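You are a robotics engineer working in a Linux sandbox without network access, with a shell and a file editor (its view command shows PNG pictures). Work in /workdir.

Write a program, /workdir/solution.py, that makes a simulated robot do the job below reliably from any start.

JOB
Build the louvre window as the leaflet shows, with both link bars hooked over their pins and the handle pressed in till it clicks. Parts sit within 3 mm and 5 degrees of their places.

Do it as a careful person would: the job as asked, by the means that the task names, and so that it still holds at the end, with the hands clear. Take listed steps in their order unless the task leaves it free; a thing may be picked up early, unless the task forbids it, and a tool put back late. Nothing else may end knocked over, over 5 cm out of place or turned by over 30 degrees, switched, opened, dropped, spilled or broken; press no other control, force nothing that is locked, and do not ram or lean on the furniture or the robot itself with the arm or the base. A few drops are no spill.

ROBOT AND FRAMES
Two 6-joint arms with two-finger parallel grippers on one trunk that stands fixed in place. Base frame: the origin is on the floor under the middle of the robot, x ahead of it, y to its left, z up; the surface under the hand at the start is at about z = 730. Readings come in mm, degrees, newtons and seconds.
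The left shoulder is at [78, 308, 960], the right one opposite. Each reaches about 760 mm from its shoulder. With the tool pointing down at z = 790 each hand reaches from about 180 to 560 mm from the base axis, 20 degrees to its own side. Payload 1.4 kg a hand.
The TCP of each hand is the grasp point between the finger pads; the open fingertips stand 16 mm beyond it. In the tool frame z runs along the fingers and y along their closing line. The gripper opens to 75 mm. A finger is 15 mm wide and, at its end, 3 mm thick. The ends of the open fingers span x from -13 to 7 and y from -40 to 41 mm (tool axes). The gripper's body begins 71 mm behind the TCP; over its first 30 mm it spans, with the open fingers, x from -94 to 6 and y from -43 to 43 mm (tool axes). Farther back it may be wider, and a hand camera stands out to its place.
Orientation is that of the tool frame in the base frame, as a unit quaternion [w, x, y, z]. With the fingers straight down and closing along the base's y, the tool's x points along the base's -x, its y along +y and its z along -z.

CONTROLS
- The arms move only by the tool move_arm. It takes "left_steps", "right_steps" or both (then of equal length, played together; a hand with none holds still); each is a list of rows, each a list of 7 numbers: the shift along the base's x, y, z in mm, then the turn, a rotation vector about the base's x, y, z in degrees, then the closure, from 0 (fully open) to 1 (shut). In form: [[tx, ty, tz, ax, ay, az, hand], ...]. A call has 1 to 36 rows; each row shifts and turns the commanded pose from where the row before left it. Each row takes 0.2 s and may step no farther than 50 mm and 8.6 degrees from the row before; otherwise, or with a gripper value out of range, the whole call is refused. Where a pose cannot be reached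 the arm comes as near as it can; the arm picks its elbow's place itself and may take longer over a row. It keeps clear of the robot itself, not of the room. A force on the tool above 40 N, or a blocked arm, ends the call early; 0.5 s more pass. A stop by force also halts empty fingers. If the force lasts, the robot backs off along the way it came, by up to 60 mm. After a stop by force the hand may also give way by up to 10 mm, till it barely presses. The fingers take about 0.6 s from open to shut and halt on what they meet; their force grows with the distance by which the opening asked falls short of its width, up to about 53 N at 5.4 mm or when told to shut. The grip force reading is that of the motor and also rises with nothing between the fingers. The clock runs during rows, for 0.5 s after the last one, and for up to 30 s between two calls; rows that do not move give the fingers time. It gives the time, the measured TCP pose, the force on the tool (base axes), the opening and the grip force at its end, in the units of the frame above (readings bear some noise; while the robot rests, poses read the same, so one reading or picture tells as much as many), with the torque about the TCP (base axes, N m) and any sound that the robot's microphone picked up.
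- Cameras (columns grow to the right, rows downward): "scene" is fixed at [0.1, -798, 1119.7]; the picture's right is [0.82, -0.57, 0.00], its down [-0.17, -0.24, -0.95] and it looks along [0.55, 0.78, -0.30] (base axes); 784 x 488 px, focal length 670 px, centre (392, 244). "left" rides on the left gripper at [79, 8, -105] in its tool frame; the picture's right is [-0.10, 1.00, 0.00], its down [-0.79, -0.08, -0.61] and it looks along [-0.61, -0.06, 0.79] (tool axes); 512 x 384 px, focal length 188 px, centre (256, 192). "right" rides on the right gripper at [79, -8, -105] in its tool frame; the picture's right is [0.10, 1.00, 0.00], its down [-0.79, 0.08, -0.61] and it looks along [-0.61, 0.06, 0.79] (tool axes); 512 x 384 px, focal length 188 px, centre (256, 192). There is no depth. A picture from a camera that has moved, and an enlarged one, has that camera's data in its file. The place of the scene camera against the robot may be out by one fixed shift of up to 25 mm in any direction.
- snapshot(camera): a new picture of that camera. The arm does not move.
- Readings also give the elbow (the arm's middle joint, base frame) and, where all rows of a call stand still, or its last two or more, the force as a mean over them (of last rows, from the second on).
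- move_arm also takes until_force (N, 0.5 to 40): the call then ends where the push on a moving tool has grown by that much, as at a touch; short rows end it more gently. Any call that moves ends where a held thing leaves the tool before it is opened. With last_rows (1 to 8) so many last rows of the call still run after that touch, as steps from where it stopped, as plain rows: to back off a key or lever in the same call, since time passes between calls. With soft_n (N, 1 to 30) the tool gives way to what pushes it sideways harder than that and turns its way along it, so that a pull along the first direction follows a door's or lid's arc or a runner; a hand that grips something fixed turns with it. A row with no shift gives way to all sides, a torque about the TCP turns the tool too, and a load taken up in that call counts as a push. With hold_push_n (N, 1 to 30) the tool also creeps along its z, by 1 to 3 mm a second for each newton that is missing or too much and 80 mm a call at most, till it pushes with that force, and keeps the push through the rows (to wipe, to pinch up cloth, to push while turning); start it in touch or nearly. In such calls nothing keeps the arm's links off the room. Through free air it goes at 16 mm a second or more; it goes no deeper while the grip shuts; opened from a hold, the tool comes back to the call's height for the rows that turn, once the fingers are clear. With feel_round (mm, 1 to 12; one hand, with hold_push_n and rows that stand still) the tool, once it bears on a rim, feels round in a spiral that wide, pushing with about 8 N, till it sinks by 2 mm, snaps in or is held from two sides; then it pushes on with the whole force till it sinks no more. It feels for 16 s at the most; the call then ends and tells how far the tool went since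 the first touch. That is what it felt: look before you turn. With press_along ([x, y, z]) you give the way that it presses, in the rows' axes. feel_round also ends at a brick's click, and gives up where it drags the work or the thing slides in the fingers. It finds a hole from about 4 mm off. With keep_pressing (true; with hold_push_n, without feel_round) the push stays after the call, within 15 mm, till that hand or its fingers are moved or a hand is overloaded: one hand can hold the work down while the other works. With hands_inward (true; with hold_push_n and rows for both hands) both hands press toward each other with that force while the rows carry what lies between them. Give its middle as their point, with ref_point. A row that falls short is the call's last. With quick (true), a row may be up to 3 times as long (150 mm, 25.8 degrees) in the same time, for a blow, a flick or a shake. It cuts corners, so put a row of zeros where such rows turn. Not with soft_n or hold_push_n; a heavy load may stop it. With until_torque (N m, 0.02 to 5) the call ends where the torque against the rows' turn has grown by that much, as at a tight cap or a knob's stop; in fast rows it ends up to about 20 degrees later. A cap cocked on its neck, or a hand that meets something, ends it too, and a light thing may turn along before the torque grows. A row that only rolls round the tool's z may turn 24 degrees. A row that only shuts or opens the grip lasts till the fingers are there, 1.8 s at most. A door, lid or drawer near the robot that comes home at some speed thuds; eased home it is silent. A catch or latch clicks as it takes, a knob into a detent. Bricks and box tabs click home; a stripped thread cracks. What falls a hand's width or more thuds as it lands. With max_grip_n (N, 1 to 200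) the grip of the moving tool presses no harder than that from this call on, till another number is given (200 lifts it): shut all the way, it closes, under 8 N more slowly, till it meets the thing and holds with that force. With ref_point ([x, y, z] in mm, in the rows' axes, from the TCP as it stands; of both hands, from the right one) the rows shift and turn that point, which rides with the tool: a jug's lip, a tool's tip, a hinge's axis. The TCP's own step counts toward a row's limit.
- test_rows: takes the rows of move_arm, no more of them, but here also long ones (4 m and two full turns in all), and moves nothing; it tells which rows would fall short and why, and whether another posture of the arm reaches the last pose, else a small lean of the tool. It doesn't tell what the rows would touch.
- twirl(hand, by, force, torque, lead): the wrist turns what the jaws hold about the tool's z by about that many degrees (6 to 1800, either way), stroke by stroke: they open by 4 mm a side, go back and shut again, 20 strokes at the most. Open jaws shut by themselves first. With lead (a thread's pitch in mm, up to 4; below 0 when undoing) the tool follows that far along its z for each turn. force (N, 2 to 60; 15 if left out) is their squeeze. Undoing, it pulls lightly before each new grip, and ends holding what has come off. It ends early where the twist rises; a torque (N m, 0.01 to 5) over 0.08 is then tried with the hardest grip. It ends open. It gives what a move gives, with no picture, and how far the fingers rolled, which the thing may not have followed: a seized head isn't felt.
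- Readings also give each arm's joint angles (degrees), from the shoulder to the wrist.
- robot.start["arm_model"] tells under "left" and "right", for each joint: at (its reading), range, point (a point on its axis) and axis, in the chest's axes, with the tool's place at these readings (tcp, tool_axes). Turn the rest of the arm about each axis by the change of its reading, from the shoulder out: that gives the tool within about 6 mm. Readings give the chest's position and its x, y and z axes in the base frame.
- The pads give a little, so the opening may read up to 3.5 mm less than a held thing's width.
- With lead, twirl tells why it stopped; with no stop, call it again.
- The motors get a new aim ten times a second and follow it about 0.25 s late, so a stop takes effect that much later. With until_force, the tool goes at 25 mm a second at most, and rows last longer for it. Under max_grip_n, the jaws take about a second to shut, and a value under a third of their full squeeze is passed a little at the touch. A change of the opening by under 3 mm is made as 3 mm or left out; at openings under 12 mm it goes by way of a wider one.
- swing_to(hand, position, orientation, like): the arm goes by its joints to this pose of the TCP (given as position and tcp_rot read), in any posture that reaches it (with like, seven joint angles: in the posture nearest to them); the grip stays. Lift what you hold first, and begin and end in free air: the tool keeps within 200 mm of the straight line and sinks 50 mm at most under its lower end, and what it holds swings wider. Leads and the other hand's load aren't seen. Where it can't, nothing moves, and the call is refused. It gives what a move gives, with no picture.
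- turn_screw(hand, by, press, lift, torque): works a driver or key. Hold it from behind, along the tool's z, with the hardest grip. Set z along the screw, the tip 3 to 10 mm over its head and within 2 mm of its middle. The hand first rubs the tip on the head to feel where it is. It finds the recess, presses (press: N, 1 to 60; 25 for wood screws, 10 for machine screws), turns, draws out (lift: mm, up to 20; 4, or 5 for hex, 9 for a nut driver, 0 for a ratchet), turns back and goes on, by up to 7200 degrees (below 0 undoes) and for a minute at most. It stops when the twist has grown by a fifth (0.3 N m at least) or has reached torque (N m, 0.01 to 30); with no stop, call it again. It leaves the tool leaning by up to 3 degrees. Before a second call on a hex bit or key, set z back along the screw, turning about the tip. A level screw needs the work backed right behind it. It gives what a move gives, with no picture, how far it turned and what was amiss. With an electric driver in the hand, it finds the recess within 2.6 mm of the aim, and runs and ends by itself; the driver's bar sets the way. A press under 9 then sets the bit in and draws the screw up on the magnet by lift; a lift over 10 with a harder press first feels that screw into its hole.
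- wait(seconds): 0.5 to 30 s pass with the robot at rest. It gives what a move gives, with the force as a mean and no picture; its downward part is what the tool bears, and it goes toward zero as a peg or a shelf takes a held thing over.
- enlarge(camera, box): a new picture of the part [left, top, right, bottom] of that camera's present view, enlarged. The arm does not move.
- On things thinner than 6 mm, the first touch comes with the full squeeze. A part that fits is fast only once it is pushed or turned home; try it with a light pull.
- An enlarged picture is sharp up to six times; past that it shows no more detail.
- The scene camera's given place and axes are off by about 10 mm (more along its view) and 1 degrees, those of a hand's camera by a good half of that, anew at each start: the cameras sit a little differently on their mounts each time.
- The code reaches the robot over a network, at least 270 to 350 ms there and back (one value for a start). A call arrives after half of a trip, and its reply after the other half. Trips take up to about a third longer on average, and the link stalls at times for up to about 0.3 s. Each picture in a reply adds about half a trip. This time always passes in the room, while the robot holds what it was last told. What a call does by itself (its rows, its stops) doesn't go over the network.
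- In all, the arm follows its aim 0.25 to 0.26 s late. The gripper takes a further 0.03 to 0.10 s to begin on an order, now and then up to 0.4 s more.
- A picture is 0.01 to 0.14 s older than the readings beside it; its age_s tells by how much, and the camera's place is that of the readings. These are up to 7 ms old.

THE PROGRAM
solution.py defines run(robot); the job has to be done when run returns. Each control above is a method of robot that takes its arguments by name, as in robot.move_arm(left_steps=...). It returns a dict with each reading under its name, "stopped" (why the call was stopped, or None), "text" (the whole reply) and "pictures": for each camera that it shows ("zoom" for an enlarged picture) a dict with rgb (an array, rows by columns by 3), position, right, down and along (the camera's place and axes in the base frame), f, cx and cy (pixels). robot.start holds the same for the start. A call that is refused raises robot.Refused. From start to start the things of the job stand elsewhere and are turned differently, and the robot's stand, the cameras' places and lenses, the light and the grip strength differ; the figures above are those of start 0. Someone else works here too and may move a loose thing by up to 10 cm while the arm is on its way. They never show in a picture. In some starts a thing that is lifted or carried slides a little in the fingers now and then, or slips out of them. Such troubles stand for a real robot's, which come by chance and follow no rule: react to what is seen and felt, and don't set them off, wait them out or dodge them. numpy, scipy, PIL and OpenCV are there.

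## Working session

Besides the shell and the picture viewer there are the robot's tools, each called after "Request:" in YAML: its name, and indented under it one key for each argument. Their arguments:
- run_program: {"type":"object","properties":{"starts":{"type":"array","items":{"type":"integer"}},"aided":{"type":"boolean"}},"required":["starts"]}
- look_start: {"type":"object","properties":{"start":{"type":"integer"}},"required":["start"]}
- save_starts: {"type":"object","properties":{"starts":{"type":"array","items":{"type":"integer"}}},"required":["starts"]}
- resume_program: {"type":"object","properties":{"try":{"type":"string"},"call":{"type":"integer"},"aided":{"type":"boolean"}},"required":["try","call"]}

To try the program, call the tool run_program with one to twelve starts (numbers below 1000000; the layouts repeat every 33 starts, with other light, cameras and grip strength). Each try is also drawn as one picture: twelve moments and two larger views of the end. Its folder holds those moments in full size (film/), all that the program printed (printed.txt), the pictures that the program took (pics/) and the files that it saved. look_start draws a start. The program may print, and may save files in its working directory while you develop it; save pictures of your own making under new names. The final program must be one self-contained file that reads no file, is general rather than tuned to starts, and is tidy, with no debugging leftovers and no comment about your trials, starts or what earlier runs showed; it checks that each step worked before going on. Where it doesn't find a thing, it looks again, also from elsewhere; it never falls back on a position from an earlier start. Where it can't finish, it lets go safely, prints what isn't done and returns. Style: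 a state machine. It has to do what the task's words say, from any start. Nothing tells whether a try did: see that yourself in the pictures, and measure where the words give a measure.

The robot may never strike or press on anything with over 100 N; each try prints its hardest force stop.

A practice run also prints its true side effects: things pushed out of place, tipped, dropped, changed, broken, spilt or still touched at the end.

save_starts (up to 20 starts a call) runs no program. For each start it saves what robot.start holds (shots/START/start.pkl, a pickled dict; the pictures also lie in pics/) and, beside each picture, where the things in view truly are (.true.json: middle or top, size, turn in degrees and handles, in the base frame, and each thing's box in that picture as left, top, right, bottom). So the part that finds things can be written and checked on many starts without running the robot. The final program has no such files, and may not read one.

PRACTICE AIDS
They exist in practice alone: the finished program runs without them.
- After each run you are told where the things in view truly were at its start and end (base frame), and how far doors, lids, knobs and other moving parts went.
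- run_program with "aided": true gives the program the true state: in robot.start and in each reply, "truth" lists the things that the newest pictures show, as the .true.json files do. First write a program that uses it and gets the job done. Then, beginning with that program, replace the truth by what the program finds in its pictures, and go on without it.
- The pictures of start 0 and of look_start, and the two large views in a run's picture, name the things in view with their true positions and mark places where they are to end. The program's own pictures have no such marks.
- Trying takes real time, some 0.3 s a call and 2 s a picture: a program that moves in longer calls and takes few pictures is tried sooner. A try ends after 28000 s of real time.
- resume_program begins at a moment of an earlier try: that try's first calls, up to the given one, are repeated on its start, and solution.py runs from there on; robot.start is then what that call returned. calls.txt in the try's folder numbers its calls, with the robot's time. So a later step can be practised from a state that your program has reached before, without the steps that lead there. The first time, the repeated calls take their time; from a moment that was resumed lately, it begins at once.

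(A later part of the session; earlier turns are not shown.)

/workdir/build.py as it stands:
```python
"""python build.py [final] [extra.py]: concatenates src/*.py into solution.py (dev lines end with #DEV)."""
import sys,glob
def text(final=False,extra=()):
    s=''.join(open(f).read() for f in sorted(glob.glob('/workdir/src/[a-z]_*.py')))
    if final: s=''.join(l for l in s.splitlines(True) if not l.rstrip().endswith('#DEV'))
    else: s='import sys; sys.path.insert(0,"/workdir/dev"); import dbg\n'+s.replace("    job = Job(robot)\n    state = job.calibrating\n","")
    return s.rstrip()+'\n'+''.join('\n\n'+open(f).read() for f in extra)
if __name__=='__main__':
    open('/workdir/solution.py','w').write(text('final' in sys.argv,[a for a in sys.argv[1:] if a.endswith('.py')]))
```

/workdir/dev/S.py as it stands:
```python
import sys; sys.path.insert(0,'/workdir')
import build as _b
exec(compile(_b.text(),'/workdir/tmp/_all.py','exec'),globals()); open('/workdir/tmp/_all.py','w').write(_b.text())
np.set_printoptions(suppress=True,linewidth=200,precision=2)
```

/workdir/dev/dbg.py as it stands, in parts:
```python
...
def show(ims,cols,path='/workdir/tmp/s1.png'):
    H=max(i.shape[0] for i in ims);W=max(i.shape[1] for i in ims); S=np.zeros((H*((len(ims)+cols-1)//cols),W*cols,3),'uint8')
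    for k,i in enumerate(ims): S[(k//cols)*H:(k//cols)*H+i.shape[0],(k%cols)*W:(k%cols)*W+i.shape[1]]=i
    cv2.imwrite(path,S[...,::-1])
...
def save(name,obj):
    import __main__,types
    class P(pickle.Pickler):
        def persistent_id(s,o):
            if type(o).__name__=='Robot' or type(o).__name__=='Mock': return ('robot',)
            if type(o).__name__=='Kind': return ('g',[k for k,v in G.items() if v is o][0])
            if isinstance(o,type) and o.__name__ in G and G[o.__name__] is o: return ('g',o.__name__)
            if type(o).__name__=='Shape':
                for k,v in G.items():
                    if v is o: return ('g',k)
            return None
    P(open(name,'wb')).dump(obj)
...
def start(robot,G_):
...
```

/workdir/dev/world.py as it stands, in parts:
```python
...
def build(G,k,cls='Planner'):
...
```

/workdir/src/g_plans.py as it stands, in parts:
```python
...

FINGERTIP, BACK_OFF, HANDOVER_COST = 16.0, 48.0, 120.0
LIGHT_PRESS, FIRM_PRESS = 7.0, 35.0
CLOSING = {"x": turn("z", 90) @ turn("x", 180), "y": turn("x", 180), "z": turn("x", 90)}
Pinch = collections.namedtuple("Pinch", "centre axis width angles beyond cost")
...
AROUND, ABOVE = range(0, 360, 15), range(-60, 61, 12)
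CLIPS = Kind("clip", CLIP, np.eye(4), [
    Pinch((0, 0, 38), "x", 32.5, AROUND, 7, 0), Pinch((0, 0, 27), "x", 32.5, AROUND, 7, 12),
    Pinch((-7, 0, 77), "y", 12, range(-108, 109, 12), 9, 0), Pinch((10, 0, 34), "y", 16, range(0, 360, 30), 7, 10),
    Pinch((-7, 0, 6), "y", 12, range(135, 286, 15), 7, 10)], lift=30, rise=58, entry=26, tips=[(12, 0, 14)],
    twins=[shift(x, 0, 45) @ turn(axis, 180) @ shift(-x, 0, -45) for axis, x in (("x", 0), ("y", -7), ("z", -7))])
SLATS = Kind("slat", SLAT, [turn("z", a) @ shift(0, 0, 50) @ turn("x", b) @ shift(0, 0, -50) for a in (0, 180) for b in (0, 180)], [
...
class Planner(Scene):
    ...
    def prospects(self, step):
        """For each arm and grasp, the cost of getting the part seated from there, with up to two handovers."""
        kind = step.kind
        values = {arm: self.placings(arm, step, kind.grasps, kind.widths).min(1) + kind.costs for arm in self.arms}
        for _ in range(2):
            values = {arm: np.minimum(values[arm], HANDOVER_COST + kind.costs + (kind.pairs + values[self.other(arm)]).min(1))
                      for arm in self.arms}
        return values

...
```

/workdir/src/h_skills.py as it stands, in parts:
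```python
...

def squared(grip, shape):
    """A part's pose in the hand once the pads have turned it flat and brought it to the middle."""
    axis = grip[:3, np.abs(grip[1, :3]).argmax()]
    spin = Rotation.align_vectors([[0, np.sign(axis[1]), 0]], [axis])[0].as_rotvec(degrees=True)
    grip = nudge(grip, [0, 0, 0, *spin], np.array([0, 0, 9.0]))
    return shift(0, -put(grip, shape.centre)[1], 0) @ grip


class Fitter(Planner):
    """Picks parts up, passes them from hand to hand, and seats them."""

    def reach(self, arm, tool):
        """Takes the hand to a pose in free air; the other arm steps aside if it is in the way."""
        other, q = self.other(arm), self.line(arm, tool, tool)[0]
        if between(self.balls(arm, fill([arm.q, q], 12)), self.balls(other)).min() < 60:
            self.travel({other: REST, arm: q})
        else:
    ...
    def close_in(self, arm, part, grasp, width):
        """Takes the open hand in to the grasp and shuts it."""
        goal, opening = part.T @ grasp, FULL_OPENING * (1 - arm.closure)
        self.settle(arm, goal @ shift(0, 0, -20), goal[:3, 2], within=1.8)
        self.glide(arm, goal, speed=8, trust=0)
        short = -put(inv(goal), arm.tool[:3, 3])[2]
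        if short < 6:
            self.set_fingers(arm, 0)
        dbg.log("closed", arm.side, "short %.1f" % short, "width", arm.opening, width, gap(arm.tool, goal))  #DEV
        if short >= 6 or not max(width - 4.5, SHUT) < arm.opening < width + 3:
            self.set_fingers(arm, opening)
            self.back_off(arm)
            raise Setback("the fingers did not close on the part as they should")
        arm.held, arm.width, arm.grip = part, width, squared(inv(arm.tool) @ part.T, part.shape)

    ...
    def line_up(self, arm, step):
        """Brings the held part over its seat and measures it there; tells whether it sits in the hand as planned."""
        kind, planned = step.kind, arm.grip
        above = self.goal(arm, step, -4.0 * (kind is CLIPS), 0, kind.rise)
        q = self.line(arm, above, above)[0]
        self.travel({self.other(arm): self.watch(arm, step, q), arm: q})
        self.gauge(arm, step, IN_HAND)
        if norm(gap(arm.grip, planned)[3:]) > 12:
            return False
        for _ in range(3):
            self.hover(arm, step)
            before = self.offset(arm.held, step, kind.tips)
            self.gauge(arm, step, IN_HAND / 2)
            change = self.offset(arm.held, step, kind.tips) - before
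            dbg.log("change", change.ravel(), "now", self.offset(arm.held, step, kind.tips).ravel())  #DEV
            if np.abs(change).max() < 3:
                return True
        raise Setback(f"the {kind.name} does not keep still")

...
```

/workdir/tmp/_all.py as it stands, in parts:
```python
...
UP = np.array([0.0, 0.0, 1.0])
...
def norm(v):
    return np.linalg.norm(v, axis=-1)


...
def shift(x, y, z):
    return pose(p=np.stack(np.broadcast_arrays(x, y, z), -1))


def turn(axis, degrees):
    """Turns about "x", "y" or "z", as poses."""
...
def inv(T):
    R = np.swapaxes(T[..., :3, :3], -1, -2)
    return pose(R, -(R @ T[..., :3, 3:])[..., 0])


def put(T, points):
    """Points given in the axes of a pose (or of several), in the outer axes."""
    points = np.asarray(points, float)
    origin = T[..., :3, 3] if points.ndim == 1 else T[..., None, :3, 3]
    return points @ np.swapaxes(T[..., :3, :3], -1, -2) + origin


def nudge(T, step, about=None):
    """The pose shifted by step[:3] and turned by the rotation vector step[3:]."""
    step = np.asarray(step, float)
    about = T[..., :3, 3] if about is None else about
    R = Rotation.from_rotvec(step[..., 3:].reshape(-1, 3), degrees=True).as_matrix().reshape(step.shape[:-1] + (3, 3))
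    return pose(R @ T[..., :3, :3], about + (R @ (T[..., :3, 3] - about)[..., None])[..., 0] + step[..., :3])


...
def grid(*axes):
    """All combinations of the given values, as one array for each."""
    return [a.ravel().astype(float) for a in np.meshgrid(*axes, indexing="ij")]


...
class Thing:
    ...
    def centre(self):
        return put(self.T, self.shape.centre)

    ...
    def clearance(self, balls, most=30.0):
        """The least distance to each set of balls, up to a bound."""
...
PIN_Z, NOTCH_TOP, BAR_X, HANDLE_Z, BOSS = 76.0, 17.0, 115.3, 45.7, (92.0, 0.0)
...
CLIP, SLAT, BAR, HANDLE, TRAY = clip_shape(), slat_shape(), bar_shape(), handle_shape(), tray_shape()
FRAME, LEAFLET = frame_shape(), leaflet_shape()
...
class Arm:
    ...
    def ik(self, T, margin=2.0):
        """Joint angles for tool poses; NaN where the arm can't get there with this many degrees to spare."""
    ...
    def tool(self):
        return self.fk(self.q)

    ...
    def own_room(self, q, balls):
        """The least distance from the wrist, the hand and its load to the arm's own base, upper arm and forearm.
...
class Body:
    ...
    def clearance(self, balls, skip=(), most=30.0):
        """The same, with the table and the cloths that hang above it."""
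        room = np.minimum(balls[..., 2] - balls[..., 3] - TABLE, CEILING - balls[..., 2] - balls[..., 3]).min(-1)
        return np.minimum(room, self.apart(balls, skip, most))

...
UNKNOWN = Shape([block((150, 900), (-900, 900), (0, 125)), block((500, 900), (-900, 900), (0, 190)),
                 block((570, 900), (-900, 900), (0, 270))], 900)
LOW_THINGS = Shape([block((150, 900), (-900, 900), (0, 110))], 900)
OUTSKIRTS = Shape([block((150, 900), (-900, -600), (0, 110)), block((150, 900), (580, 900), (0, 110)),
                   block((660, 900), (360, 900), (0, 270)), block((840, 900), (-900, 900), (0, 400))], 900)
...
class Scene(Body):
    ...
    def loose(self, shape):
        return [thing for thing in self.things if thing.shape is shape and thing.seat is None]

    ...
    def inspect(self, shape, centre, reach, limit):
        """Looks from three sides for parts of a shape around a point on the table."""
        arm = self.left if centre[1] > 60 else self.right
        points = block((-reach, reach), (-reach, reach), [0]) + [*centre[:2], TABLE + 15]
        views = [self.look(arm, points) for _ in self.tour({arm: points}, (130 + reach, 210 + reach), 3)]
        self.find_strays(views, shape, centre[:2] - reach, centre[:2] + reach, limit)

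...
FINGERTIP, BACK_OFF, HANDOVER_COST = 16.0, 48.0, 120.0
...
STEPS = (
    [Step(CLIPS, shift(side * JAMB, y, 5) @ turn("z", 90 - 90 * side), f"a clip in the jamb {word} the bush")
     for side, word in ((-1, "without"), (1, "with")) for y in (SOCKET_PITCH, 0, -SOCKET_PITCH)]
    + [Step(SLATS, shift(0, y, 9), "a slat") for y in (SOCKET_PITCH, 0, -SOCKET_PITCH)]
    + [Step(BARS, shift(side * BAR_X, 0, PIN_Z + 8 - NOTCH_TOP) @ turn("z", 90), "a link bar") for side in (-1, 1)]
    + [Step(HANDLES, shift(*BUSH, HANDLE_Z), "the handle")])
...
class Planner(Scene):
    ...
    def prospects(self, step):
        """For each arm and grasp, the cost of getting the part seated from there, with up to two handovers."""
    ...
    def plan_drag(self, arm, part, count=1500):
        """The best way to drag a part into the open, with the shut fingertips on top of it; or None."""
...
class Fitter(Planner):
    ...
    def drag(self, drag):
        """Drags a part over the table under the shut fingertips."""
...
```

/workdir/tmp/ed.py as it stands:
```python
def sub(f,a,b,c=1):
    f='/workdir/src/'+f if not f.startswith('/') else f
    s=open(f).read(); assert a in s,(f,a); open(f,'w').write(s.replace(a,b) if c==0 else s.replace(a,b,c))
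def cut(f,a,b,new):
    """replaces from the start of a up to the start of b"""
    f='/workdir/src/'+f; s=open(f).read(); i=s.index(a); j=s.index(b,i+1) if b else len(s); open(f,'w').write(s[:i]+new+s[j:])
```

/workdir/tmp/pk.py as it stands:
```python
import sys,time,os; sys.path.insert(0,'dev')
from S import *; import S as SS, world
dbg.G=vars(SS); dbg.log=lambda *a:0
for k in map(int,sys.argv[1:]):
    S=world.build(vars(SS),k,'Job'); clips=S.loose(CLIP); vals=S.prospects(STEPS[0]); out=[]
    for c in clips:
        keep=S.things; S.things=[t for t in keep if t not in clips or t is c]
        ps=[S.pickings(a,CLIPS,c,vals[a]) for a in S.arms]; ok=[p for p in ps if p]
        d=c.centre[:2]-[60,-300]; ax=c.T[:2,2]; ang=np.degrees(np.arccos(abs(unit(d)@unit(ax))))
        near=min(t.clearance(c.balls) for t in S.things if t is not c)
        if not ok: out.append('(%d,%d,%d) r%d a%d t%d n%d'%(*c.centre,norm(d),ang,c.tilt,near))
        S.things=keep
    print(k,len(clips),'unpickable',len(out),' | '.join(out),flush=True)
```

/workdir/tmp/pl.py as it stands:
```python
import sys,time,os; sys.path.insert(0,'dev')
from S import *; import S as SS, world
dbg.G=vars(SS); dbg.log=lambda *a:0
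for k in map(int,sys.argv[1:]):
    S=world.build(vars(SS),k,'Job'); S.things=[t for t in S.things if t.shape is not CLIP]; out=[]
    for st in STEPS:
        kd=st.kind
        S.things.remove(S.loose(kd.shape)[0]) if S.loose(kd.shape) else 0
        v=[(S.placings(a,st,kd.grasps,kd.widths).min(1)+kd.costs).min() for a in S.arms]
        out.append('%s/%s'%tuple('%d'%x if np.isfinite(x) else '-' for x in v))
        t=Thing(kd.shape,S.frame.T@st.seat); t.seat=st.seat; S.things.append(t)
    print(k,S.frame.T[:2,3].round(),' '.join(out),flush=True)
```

```bash
cd /workdir; python - <<'E'
import sys; sys.path.insert(0,'tmp')
from ed import *
sub('g_plans.py',"""    Pinch((0, 0, 38), "x", 32.5, AROUND, 7, 0), Pinch((0, 0, 27), "x", 32.5, AROUND, 7, 12),
""","""    Pinch((0, 0, 38), "x", 32.5, AROUND, 7, 0), Pinch((0, 0, 27), "x", 32.5, AROUND, 7, 12),
    Pinch((-1, 0, PIN_Z), "x", 30.5, AROUND, 7, 25), Pinch((-7, 0, 60), "x", 19, AROUND, 7, 25),
    Pinch((-7, 0, 5), "x", 19, AROUND, 7, 25),
""")
sub('g_plans.py',"""with up to two handovers.""","""with up to three handovers.""")
sub('g_plans.py',"""        for _ in range(2):
            values = {arm""","""        for _ in range(3):
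            values = {arm""")
cut('h_skills.py',"def squared(","class Fitter",'''def squared(grip, grasp):
    """A part's pose in the hand once the pads have turned it flat and brought it to the middle."""
    axis = grip[:3, np.abs(grip[1, :3]).argmax()]
    spin = Rotation.align_vectors([[0, np.sign(axis[1]), 0]], [axis])[0].as_rotvec(degrees=True)
    grip = nudge(grip, [0, 0, 0, *spin], PAD)
    return shift(0, -put(grip @ grasp, PAD)[1], 0) @ grip


''')
sub('h_skills.py',"squared(inv(arm.tool) @ part.T, part.shape)","squared(inv(arm.tool) @ part.T, grasp)")
sub('g_plans.py',"FINGERTIP, BACK_OFF, HANDOVER_COST = 16.0, 48.0, 120.0\n","FINGERTIP, BACK_OFF, HANDOVER_COST = 16.0, 48.0, 120.0\nPAD = np.array([0.0, 0.0, 9.0])\n")
E
python - <<'E'
import sys,time; sys.path.insert(0,'/workdir/dev')
from S import *
print(len(CLIPS.grasps),collections.Counter(CLIPS.widths)); t=time.time(); CLIPS.pairs; print(time.time()-t)
E
(timeout 560 python tmp/pk.py $(seq 0 16) > tmp/o1.txt 2>&1 &) ; timeout 560 python tmp/pk.py $(seq 17 32) > tmp/o2.txt 2>&1; sleep 15; cat tmp/o1.txt tmp/o2.txt | grep -v "unpickable 0"; python tmp/pl.py 26 32 1
```

```text
212 Counter({np.float64(32.5): 90, np.float64(12.0): 51, np.float64(30.5): 34, np.float64(16.0): 23, np.float64(19.0): 14})
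5.154791831970215
1 6 unpickable 1 (461,-205,749) r412 a12 t90 n-1
3 6 unpickable 1 (640,-219,738) r585 a68 t90 n30
5 6 unpickable 1 (764,-244,738) r706 a23 t90 n28
11 6 unpickable 1 (546,-222,741) r492 a19 t90 n-6
13 6 unpickable 1 (236,-533,746) r292 a25 t90 n30
20 6 unpickable 1 (681,-138,738) r641 a82 t90 n30
23 6 unpickable 1 (462,-198,744) r414 a74 t90 n0
25 5 unpickable 1 (714,-187,738) r663 a6 t90 n30
26 6 unpickable 2 (734,-223,738) r678 a8 t90 n30 | (606,-240,752) r549 a59 t90 n-7
28 6 unpickable 1 (521,-156,744) r482 a72 t90 n0
30 6 unpickable 2 (493,-53,742) r498 a55 t87 n-1 | (621,-141,738) r583 a89 t90 n30
32 6 unpickable 1 (645,-275,741) r585 a68 t90 n-2
26 [476.  38.] 49/- 4/81 0/50 94/47 54/9 26/1 148/113 26/43 5/17 3/79 22/4 25/1
32 [479. -64.] 59/83 17/52 2/22 -/49 102/3 55/0 -/129 61/19 20/5 5/17 -/3 57/0
1 [453.  34.] 19/121 1/77 0/34 92/51 50/8 30/0 63/176 17/40 4/7 3/38 31/4 26/1
```

```bash
cd /workdir; cat > tmp/map.py <<'E'
import sys,time,os; sys.path.insert(0,'dev')
from S import *; import S as SS, world
def topmap(things,c,R=130,sc=2.0,title=''):
    im=np.full((int(2*R*sc),int(2*R*sc),3),255,'uint8')
    items=[(put(t.T,s),t) for t in things if t.shape not in (OUTSKIRTS,UNKNOWN,LOW_THINGS) for s in t.shape.solids]
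    for P,t in sorted(items,key=lambda i:i[0][:,2].max()):
        px=np.c_[(c[1]-P[:,1]+R)*sc,(c[0]-P[:,0]+R)*sc].round().astype('int32'); h=cv2.convexHull(px)
        col={id(CLIP):(90,90,90),id(TRAY):(240,170,60),id(BAR):(120,160,255),id(FRAME):(200,200,180),id(HANDLE):(200,0,0)}.get(id(t.shape),(170,220,170))
        cv2.fillConvexPoly(im,h,col); cv2.polylines(im,[h],True,(0,0,0),1)
    cv2.putText(im,title,(4,14),0,.5,(255,0,0),1,cv2.LINE_AA); return im
if __name__=='__main__':
    ims=[]
    for a in sys.argv[1:]:
        k,x,y=map(int,a.split(',')); S=world.build(vars(SS),k,'Job'); ims.append(topmap(S.things,(x,y),title=a))
    dbg.show(ims,3)
E
python tmp/map.py 1,461,-205 11,546,-222 13,236,-533 23,462,-198 28,521,-156 30,493,-53
```

```text
(no output)
```

View /workdir/tmp/s1.png

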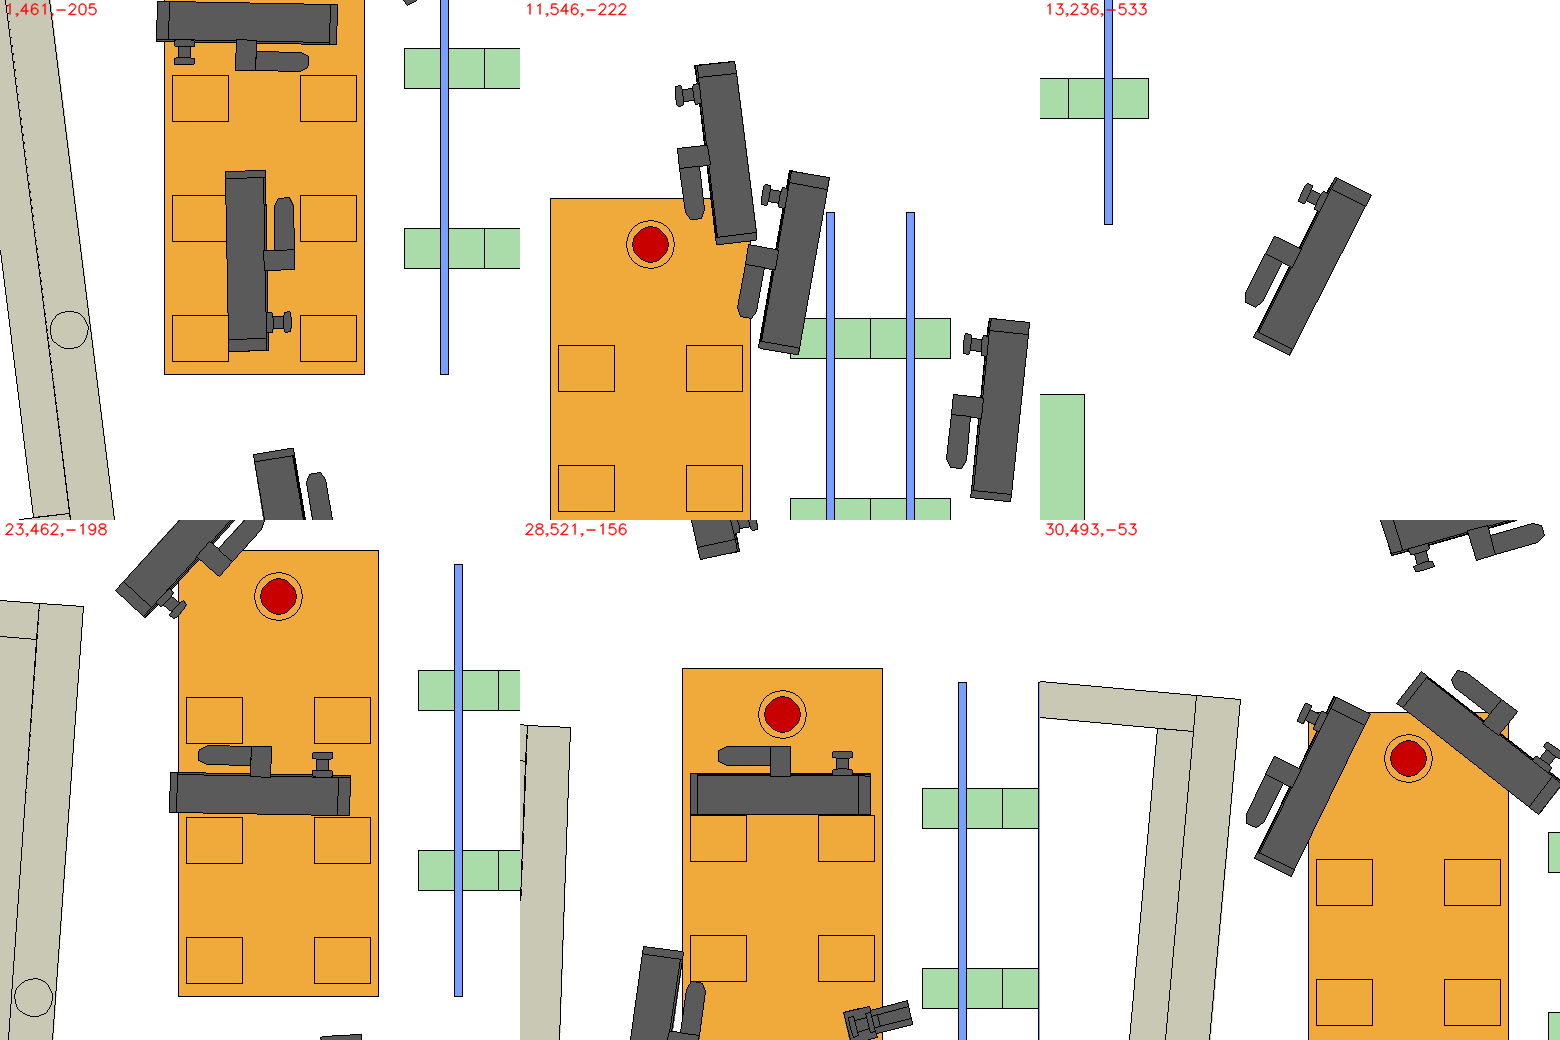

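```bash
cd /workdir; cat > tmp/pk2.py <<'E'
import sys,time,os; sys.path.insert(0,'dev')
from S import *; import S as SS, world
np.set_printoptions(suppress=True,precision=1,linewidth=200)
dbg.G=vars(SS); dbg.log=lambda *a:0
for a in sys.argv[1:]:
    k,x,y=map(int,a.split(',')); S=world.build(vars(SS),k,'Job'); part=min(S.loose(CLIP),key=lambda c:norm(c.centre[:2]-[x,y])); arm=S.right; kind=CLIPS
    S.things=[t for t in S.things if t.shape is not CLIP]; values=S.prospects(STEPS[0])[arm]
    index, roll, lift = grid(np.arange(len(values)), (-8, 0, 8), (0, 2, 4)); index = index.astype(int)
    tools = shift(0, 0, lift) @ part.T @ kind.grasps[index] @ shift(0, 0, 9) @ turn("x", roll) @ shift(0, 0, -9)
    away = [tools @ shift(0, 0, -back) for back in (0, 14, BACK_OFF)]
    q = arm.ik(np.array([*away, shift(0, 0, kind.lift) @ tools]), margin=0)
    ok=np.isfinite(q).all((0,2))&(tools[:,2,2]<0); print(a,'ik ok',ok.sum(),'valued',np.isfinite(values[index][ok]).sum())
    index,tools,q,roll,lift=index[ok],tools[ok],q[:,ok],roll[ok],lift[ok]
    if not ok.any(): continue
    balls = arm.balls(q[[0, 0, 1, 2]], kind.widths[index] + 8 * np.array([[0], [1], [1], [1]]))
    hard=S.clearance(balls,[],5); own=arm.own_room(q[[0,0,1,2]],balls).min(0)
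    for i in np.argsort(-np.minimum(hard.min(0),own))[:5]:
        print('   ',put(kind.grasps[index[i]],PAD),'w',kind.widths[index[i]],'z',tools[i,:3,2].round(2),roll[i],lift[i],'hard',hard[:,i],'own %.0f'%own[i],'val %.0f'%values[index[i]])
E
python tmp/pk2.py 1,461,-205 11,546,-222 13,236,-533 23,462,-198 28,521,-156 30,493,-53 25,714,-187
```

```text
1,461,-205 ik ok 168 valued 168
    [ 0.  0. 38.] w 32.5 z [ 0.5  0.1 -0.9] -8.0 4.0 hard [-0.7 -2.2  5.   5. ] own 115 val 173
    [ 0.  0. 38.] w 32.5 z [ 0.7  0.1 -0.7] -8.0 4.0 hard [-0.4 -2.3  5.   5. ] own 92 val 371
    [ 0.  0. 38.] w 32.5 z [ 0.3  0.  -1. ] -8.0 4.0 hard [-0.7 -2.3  5.   5. ] own 149 val 144
    [ 0.  0. 38.] w 32.5 z [ 0.5 -0.1 -0.9] 0.0 4.0 hard [-2.5 -2.4  5.   5. ] own 114 val 173
    [ 0.  0. 38.] w 32.5 z [ 0.7 -0.1 -0.7] 0.0 4.0 hard [-2.1 -2.6  5.   5. ] own 91 val 371
11,546,-222 ik ok 153 valued 153
    [ 0.  0. 27.] w 32.5 z [ 0.5 -0.1 -0.9] 8.0 4.0 hard [-0.1 -1.2  2.3  5. ] own 163 val 138
    [ 0.  0. 27.] w 32.5 z [ 0.7 -0.2 -0.7] 8.0 4.0 hard [-0.7 -1.3  1.5  5. ] own 149 val 138
    [ 0.  0. 27.] w 32.5 z [ 0.5 -0.1 -0.9] 8.0 2.0 hard [-2.1 -2.1  2.2  5. ] own 163 val 138
    [ 0.  0. 27.] w 32.5 z [ 0.2 -0.1 -1. ] 8.0 4.0 hard [ 0.3 -2.3  1.6  5. ] own 163 val 138
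    [ 0.  0. 27.] w 32.5 z [ 0.7 -0.  -0.7] 0.0 4.0 hard [-1.7 -2.4 -0.7  5. ] own 140 val 138
13,236,-533 ik ok 225 valued 225
    [ 0.  0. 27.] w 32.5 z [-0. -0. -1.] 8.0 4.0 hard [-2.3 -4.7 -4.4  5. ] own 1 val 160
    [ 0.  0. 27.] w 32.5 z [-0. -0. -1.] 8.0 0.0 hard [-2.3 -4.7 -4.4  5. ] own -3 val 160
    [ 0.  0. 27.] w 32.5 z [-0. -0. -1.] 8.0 2.0 hard [-2.3 -4.7 -4.4  5. ] own -1 val 160
    [ 0.  0. 38.] w 32.5 z [-0. -0. -1.] 8.0 2.0 hard [-7.3 -9.7 -9.4  4.5] own -1 val 186
    [ 0.  0. 38.] w 32.5 z [-0. -0. -1.] 8.0 0.0 hard [-7.3 -9.7 -9.4  2.6] own -3 val 186
23,462,-198 ik ok 381 valued 381
    [-7.  0.  5.] w 19.0 z [-0.  0. -1.] -8.0 4.0 hard [-1.3 -3.4  5.   5. ] own 163 val 153
    [-7.  0.  5.] w 19.0 z [-0.  0. -1.] -8.0 2.0 hard [-1.9 -3.4  4.4  5. ] own 163 val 153
    [-7.  0.  5.] w 19.0 z [-0.  0. -1.] -8.0 0.0 hard [-1.9 -3.4  2.4  5. ] own 163 val 153
    [-7.  0.  5.] w 19.0 z [ 0.1 -0.  -1. ] 0.0 0.0 hard [-3.3 -3.4  0.2  5. ] own 163 val 153
    [-7.  0.  5.] w 19.0 z [ 0.1 -0.  -1. ] 0.0 2.0 hard [-2.  -3.4  2.2  5. ] own 163 val 153
28,521,-156 ik ok 363 valued 363
    [ 0.  0. 38.] w 32.5 z [ 0.2 -0.3 -0.9] -8.0 4.0 hard [-0.5 -3.9  2.2  5. ] own 163 val 147
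    [ 0.  0. 38.] w 32.5 z [ 0.2  0.5 -0.8] 8.0 4.0 hard [-2.1 -4.   2.5  5. ] own 163 val 156
    [ 0.  0. 38.] w 32.5 z [ 0.2  0.7 -0.7] 8.0 4.0 hard [-1.2 -4.1  1.3  5. ] own 163 val 372
    [ 0.  0. 38.] w 32.5 z [ 0.2  0.7 -0.7] 8.0 2.0 hard [-2.7 -4.1 -0.5  5. ] own 163 val 372
    [ 0.  0. 38.] w 32.5 z [ 0.2 -0.3 -0.9] -8.0 2.0 hard [-2.5 -4.2  1.9  5. ] own 163 val 147
30,493,-53 ik ok 282 valued 282
    [ 0.  0. 38.] w 32.5 z [ 0.5 -0.1 -0.9] 0.0 4.0 hard [-1.6 -3.3 -0.3  5. ] own 141 val 122
    [ 0.  0. 27.] w 32.5 z [ 0.6 -0.  -0.8] -8.0 4.0 hard [-2.9 -3.8 -0.1  5. ] own 122 val 134
    [-7.  0.  5.] w 19.0 z [ 0.1  0.1 -1. ] 0.0 2.0 hard [-3.3 -3.9  0.4  5. ] own 163 val 147
    [-7.  0.  5.] w 19.0 z [ 0.1  0.1 -1. ] 0.0 4.0 hard [-1.5 -3.9  1.2  5. ] own 163 val 147
    [ 0.  0. 38.] w 32.5 z [ 0.5 -0.1 -0.9] 0.0 2.0 hard [-3.4 -4.2 -0.3  5. ] own 141 val 122
25,714,-187 ik ok 175 valued 175
    [-1.  0. 76.] w 30.5 z [ 0.7 -0.2 -0.7] 8.0 4.0 hard [-2.3 -2.3  5.   5. ] own 163 val 416
    [-1.  0. 76.] w 30.5 z [ 0.7 -0.2 -0.7] 8.0 2.0 hard [-3.5 -3.5  4.8  5. ] own 163 val 416
    [-1.  0. 76.] w 30.5 z [ 0.7  0.1 -0.7] -8.0 4.0 hard [-5.3 -5.3  4.7  5. ] own 163 val 416
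    [ 0.  0. 38.] w 32.5 z [ 0.7  0.1 -0.7] -8.0 4.0 hard [-5.4 -5.4  4.6  5. ] own 163 val 396
    [-1.  0. 76.] w 30.5 z [ 0.7 -0.2 -0.7] 8.0 0.0 hard [-4.6 -5.4  3.3  5. ] own 163 val 416
```

```bash
cd /workdir; cat > probe7.py <<'E'
def run(robot):
    job, state = dbg.start(robot, globals())
    job.steps = STEPS[5:6]
    for k in range(3):
        part = job.loose(CLIP)[0]
        plan = job.plan_drag(job.right, part)
        dbg.log("plan", part.centre, plan.way, plan.tool[:3, 2], plan.tool[:3, 0], "at", put(inv(part.T) @ plan.tool, FINGERTIP * UP))
        job.drag(plan)
        job.inspect(CLIP, part.centre, 110, 1)
        dbg.log("TRUE", [(t["centre"], t["yaw"], t["tilt"]) for t in dbg.TRUTH if t["name"] == "slat clip" and t["centre"][2] < 770])
E
python build.py probe7.py
```

```text
(no output)
```

Request:
resume_program:
  try: "019_start36"
  call: 375
  aided: true

```text
start 36: the program ran to its end; ended at 824 s after 37 calls; force stops 0; side effects: none; picture: runs/025_start36/film.png
truly, at the start (base frame, mm): louvre frame middle [418.0, 104.0, 761.0], turned -83.0 degrees; glass slat middle [462.0, 400.0, 786.0], turned 0.0 degrees; glass slat middle [462.0, 345.0, 786.0], turned 0.0 degrees; glass slat middle [462.0, 290.0, 786.0], turned 0.0 degrees; slat clip middle [550.0, -324.0, 738.0], turned 72.0 degrees; slat clip middle [484.0, -403.0, 738.0], turned 160.0 degrees; slat clip middle [543.0, -180.0, 752.0], turned -154.0 degrees; slat clip middle [278.0, -128.0, 738.0], turned -48.0 degrees; slat clip middle [640.0, -220.0, 738.0], turned -151.0 degrees; slat clip middle [559.0, -234.0, 761.0], turned 175.0 degrees; link bar middle [462.0, -247.0, 748.0], turned -90.0 degrees; link bar middle [462.0, -287.0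, 748.0], turned -90.0 degrees; louvre handle middle [557.0, -156.0, 776.0], turned 90.0 degrees; blue mailer left front ear middle [275.0, -513.0, 731.0], turned to -0.0 degrees (shut 90.0, open 0.0); blue mailer left wall top middle [357.0, -475.0, 731.0], turned to 0.0 degrees (shut 90.0, open 0.0); blue mailer left inner wall middle [357.0, -445.0, 731.0], turned to 0.0 degrees (shut 90.0, open 0.0)
truly, at the end (base frame, mm): louvre frame middle [406.0, 113.0, 761.0], turned -87.0 degrees; glass slat middle [317.0, 108.0, 784.0], turned -88.0 degrees; glass slat middle [405.0, 113.0, 789.0], turned -87.0 degrees; glass slat middle [493.0, 118.0, 789.0], turned -87.0 degrees; slat clip middle [411.0, 7.0, 780.0], turned -87.0 degrees; slat clip middle [400.0, 220.0, 780.0], turned 93.0 degrees; slat clip middle [313.0, 215.0, 780.0], turned 93.0 degrees; slat clip middle [478.0, -381.0, 738.0], turned -153.0 degrees; slat clip middle [499.0, 11.0, 780.0], turned -87.0 degrees; link bar middle [462.0, -247.0, 748.0], turned -90.0 degrees; link bar middle [462.0, -287.0, 748.0], turned -90.0 degrees; louvre handle middle [557.0, -156.0, 776.0], turned 90.0 degrees; blue mailer left lid wing middle [525.0, -525.0, 731.0], turned to 0.0 degrees (shut 90.0, open 0.0); blue mailer left back ear middle [440.0, -513.0, 731.0], turned to 0.0 degrees (shut 90.0, open 0.0); blue mailer left inner wall middle [357.0, -445.0, 731.0], turned to 0.0 degrees (shut 90.0, open 0.0); blue mailer left wall top middle [357.0, -475.0, 731.0], turned to 0.0 degrees (shut 90.0, open 0.0)
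truly, parts that move: blue mailer left front ear turns from 90 (shut) to 0 (open) degrees: -0 at the start, -0 to -0 on the way, -0 at the end; blue mailer left wall top turns from 90 (shut) to 0 (open) degrees: 0 at the start, 0 to 0 on the way, 0 at the end; blue mailer left inner wall turns from 90 (shut) to 0 (open) degrees: 0 at the start, 0 to 0 on the way, 0 at the end; blue mailer left back ear turns from 90 (shut) to 0 (open) degrees: 0 at the start, 0 to 0 on the way, 0 at the end; blue mailer left outer wall turns from 90 (shut) to 0 (open) degrees: -0 at the start, -0 to -0 on the way, -0 at the end; blue mailer left lid wing turns from 90 (shut) to 0 (open) degrees: 0 at the start, 0 to 0 on the way, 0 at the end
```

```bash
cd /workdir; sed 's/\[ */[/g; s/  */ /g' runs/025_start36/out.txt | cut -c1-200
```

```text
[3] resumed ['/workdir/runs/019_start36/st/375_picking.pkl', 'choosing', 'job.steps=STEPS[11:]'] picking 375
[3] plan [638.7 -219.6 738.2] [-58.1 -159.7 0. ] [0.3 -0. -1. ] [-0.2 1. -0.1] at [-2.2 6.3 78.9]
[11] move left 17 to [304.2 383.1 943.3] err [-0.5 1.6 0.9] dq [-0. 0.2 -0.4 0.4 0.6 -0. ] F [-1.6 -1.3 -1.7] w 14.7 
[11] move right 17 to [619.7 -188.1 794.5] err [-2. 3.6 -0.3] dq [0.5 -0.2 0.4 0. 0.5 0.1] F [-1.1 -1.1 -0.8] w 0.0 
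[15] move right 7 to [619.7 -188.1 765.5] err [-1. 1.4 -1. ] dq [0.2 -0.2 0.7 -0.5 0.2 0.3] F [-0.4 -0.1 0.8] w 0.0 
[18] move right 3 to [619.7 -188.1 759.5] err [1.4 0.8 0.8] dq [0.1 0.6 -1.4 1. 0.2 0.2] F [-5. -0.5 1.3] w 0.0 
[29] move right 21 to [545.4 -347.8 742.3] err [15. 4.8 16.5] dq [0.4 -1.2 -1.2 -0.6 -1.4 0.2] F [3. -0.2 0.8] w 0.0 
[35] move right 4 to [561.6 -341.8 791.3] err [2.2 -1.3 1.7] dq [-0. 0.1 -0.6 0.2 0.2 -0.1] F [0.7 -0.1 -1.5] w 0.0 
[39] move left 1 to [304.2 383.1 943.3] err [-0.3 0.3 0.2] dq [-0. -0.2 0.1 -0.1 0.1 0.2] F [1.6 0.6 1.1] w 14.7 
[39] move right 6 to [587.6 -256.7 941.7] err [-0.2 0.9 0.7] dq [0.1 -0. -0.1 0.2 0.2 0. ] F [-0.4 -0.7 -2.1] w 0.0 
[46] move left 1 to [304.2 383.1 943.3] err [-1.1 -0.4 -0. ] dq [-0. -0.1 0.1 0.1 -0. 0.1] F [-1.5 -1.1 -0.5] w 14.7 
[46] move right 8 to [533.2 -425.9 889.4] err [-2. -3.9 -1.6] dq [-0.5 0.4 -0.3 0.4 0. -0.6] F [2.4 -1.6 0.7] w 0.0 
[53] move left 1 to [304.2 383.1 943.3] err [-1.1 -0.3 0.1] dq [-0.1 -0.1 0.1 0.2 -0. 0.1] F [-2.3 -1.3 -0.2] w 14.7 
[53] move right 6 to [549. -329. 936.9] err [0.9 0.9 1.6] dq [0.1 0.3 -0.9 0.5 -0.2 -0.2] F [-0.5 0.2 -1.5] w 0.0 
[61] stray [582.9 -374.7 740.1] 1.04 0.86 1190 [0.1 1. -0. ]
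[61] FIT 1 strays
[61] TRUE [([583.0, -374.0, 738.0], -153.0, 90)]
[62] plan [582.9 -374.7 740.1] [-75.2 -27.4 0. ] [0.3 0.1 -0.9] [-0.5 -0.8 -0.2] at [-10.3 6.3 29.6]
[80] move right 24 to [594.5 -384.9 795.4] err [-1.3 -1.9 -2.3] dq [-0.2 0.5 -0.5 0.5 0.2 0.2] F [0.9 -1. 1.1] w 0.0 
[84] move right 7 to [594.5 -384.9 766.4] err [-0.1 1.1 -0.4] dq [0.1 0.2 -0.4 0.4 0.1 -0. ] F [0.5 -0.3 0.6] w 0.0 
[87] move right 3 to [594.5 -384.9 760.4] err [1.5 -0.2 1.1] dq [0. 0.1 -0.4 0.1 0. -0. ] F [2.3 -0.9 1.9] w 0.0 
[94] move right 12 to [504.1 -408. 745.4] err [17.3 -1.9 15.4] dq [0.2 -1.2 -1. -1.4 -0.1 -0.3] F [4.1 -0.5 2.3] w 0.0 
[100] move right 4 to [522. -409.2 790.9] err [1.1 -1.6 0.8] dq [-0.2 0.1 -0.4 0.1 -0. -0. ] F [-0.8 -0.1 -1.4] w 0.0 
[104] move left 1 to [304.2 383.1 943.3] err [-0.1 -0.5 0.5] dq [-0. -0.2 0.1 -0.1 -0.1 0.1] F [1.5 0.4 1.1] w 14.7 
[104] move right 7 to [556.9 -368.2 933.5] err [-0.6 -1.4 0.8] dq [-0.3 -0.2 0.1 0. -0.5 -0.1] F [-4.4 0.2 -1.7] w 0.0 
[111] move left 1 to [304.2 383.1 943.3] err [0.8 -0.1 -1.5] dq [-0.1 0.4 -0. -0.1 -0.1 0.2] F [-1.7 -0.2 -0.7] w 14.7 
[111] move right 7 to [505.7 -237.7 884.9] err [0.9 0.9 1.2] dq [0. 0.4 -1. 0.8 -0.3 -0.1] F [-4.4 -2.7 0.9] w 0.0 
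[121] move left 1 to [304.2 383.1 943.3] err [0.9 0. 0.3] dq [-0. 0.3 -0.4 0.2 -0.1 -0. ] F [1.1 0.9 -0.1] w 14.7 
[121] move right 17 to [458.7 -384.5 898.4] err [0.2 -0.2 0.2] dq [0. 0. -0.1 0. 0.1 -0.2] F [3.1 -1.2 0.4] w 0.0 
[128] stray [510.4 -400.1 739.8] 1.11 0.85 1301 [0.1 1. -0. ]
[128] FIT 2 strays
[128] TRUE [([511.0, -399.0, 738.0], -153.0, 90)]
[128] plan [510.4 -400.1 739.8] [-39. 22.5 0. ] [-0.1 -0.1 -1. ] [-0.1 -1. 0.1] at [-2.2 6.3 48.1]
[141] move right 14 to [513.8 -394.5 796.5] err [-1.2 -1.5 -1. ] dq [-0.2 -0. 0.3 -0.1 0. 0.1] F [-1.4 -0.5 -0.3] w 0.0 
[145] move right 7 to [513.8 -394.5 767.5] err [-3. -0.6 -2.3] dq [-0.1 0.2 0.2 0.3 -0.1 -0.1] F [-6.8 0.4 2.1] w 0.0 
[149] move right 6 to [513.8 -394.5 767.5] err [1.5 1. 2.1] dq [0.2 -0.2 -0.2 0.1 0.1 0.3] F [-1.1 1.3 1.2] w 0.0 
[152] move right 3 to [513.8 -394.5 761.5] err [0.3 0.7 -0.9] dq [0.1 0.2 -0.1 0. 0. -0.3] F [-4.9 0.4 1.6] w 0.0 
[158] move right 8 to [471.3 -367.9 749.8] err [10.3 -4.7 10. ] dq [-0.1 -0.6 -1.4 0.2 1.3 -0.4] F [3.1 0. 0.9] w 0.0 
[163] move right 4 to [481.6 -374. 790.5] err [3.7 0.3 1.6] dq [0. 0.1 -0.6 -0. -0. 0. ] F [3.6 0. -1.9] w 0.0 
[167] move left 1 to [304.2 383.1 943.3] err [0.7 0.3 0.4] dq [-0.1 0.1 -0.2 0. -0.1 -0. ] F [0.7 0.6 0.1] w 14.7 
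[167] move right 5 to [501.7 -319.9 931.9] err [-3.1 -0.8 -0.6] dq [-0. -0.7 1.2 -0.4 -0.1 -0.3] F [4.5 0.8 0.1] w 0.0 
[173] move left 1 to [304.2 383.1 943.3] err [1.3 -0.5 0.2] dq [0.1 0. -0.1 -0.1 -0.1 -0. ] F [1.3 0.2 0.2] w 14.7 
[173] move right 7 to [370.2 -437.7 905.8] err [3.3 -0.3 1.3] dq [0.3 0.4 -0.8 0.1 0.2 0.6] F [3.6 -0.6 0.8] w 0.0 
[179] move left 1 to [304.2 383.1 943.3] err [-0.4 -0.7 -0.7] dq [0. -0.1 0.2 -0.1 -0.1 -0. ] F [0.6 0.5 0.9] w 14.7 
[179] move right 6 to [524.3 -410.6 937.3] err [-0.1 1.3 0.1] dq [0.1 -0. -0. 0.1 -0.1 0.1] F [1. -0.4 -0.3] w 0.0 
[185] stray [477.7 -381.6 738.1] 1.05 0.80 1107 [0.1 1. -0. ]
[185] stray [528.7 -284.5 769.6] 0.56 0.33 104 [-0. -0.6 -0.8]
[185] FIT 3 strays
[185] TRUE [([478.0, -381.0, 738.0], -153.0, 90)]
```

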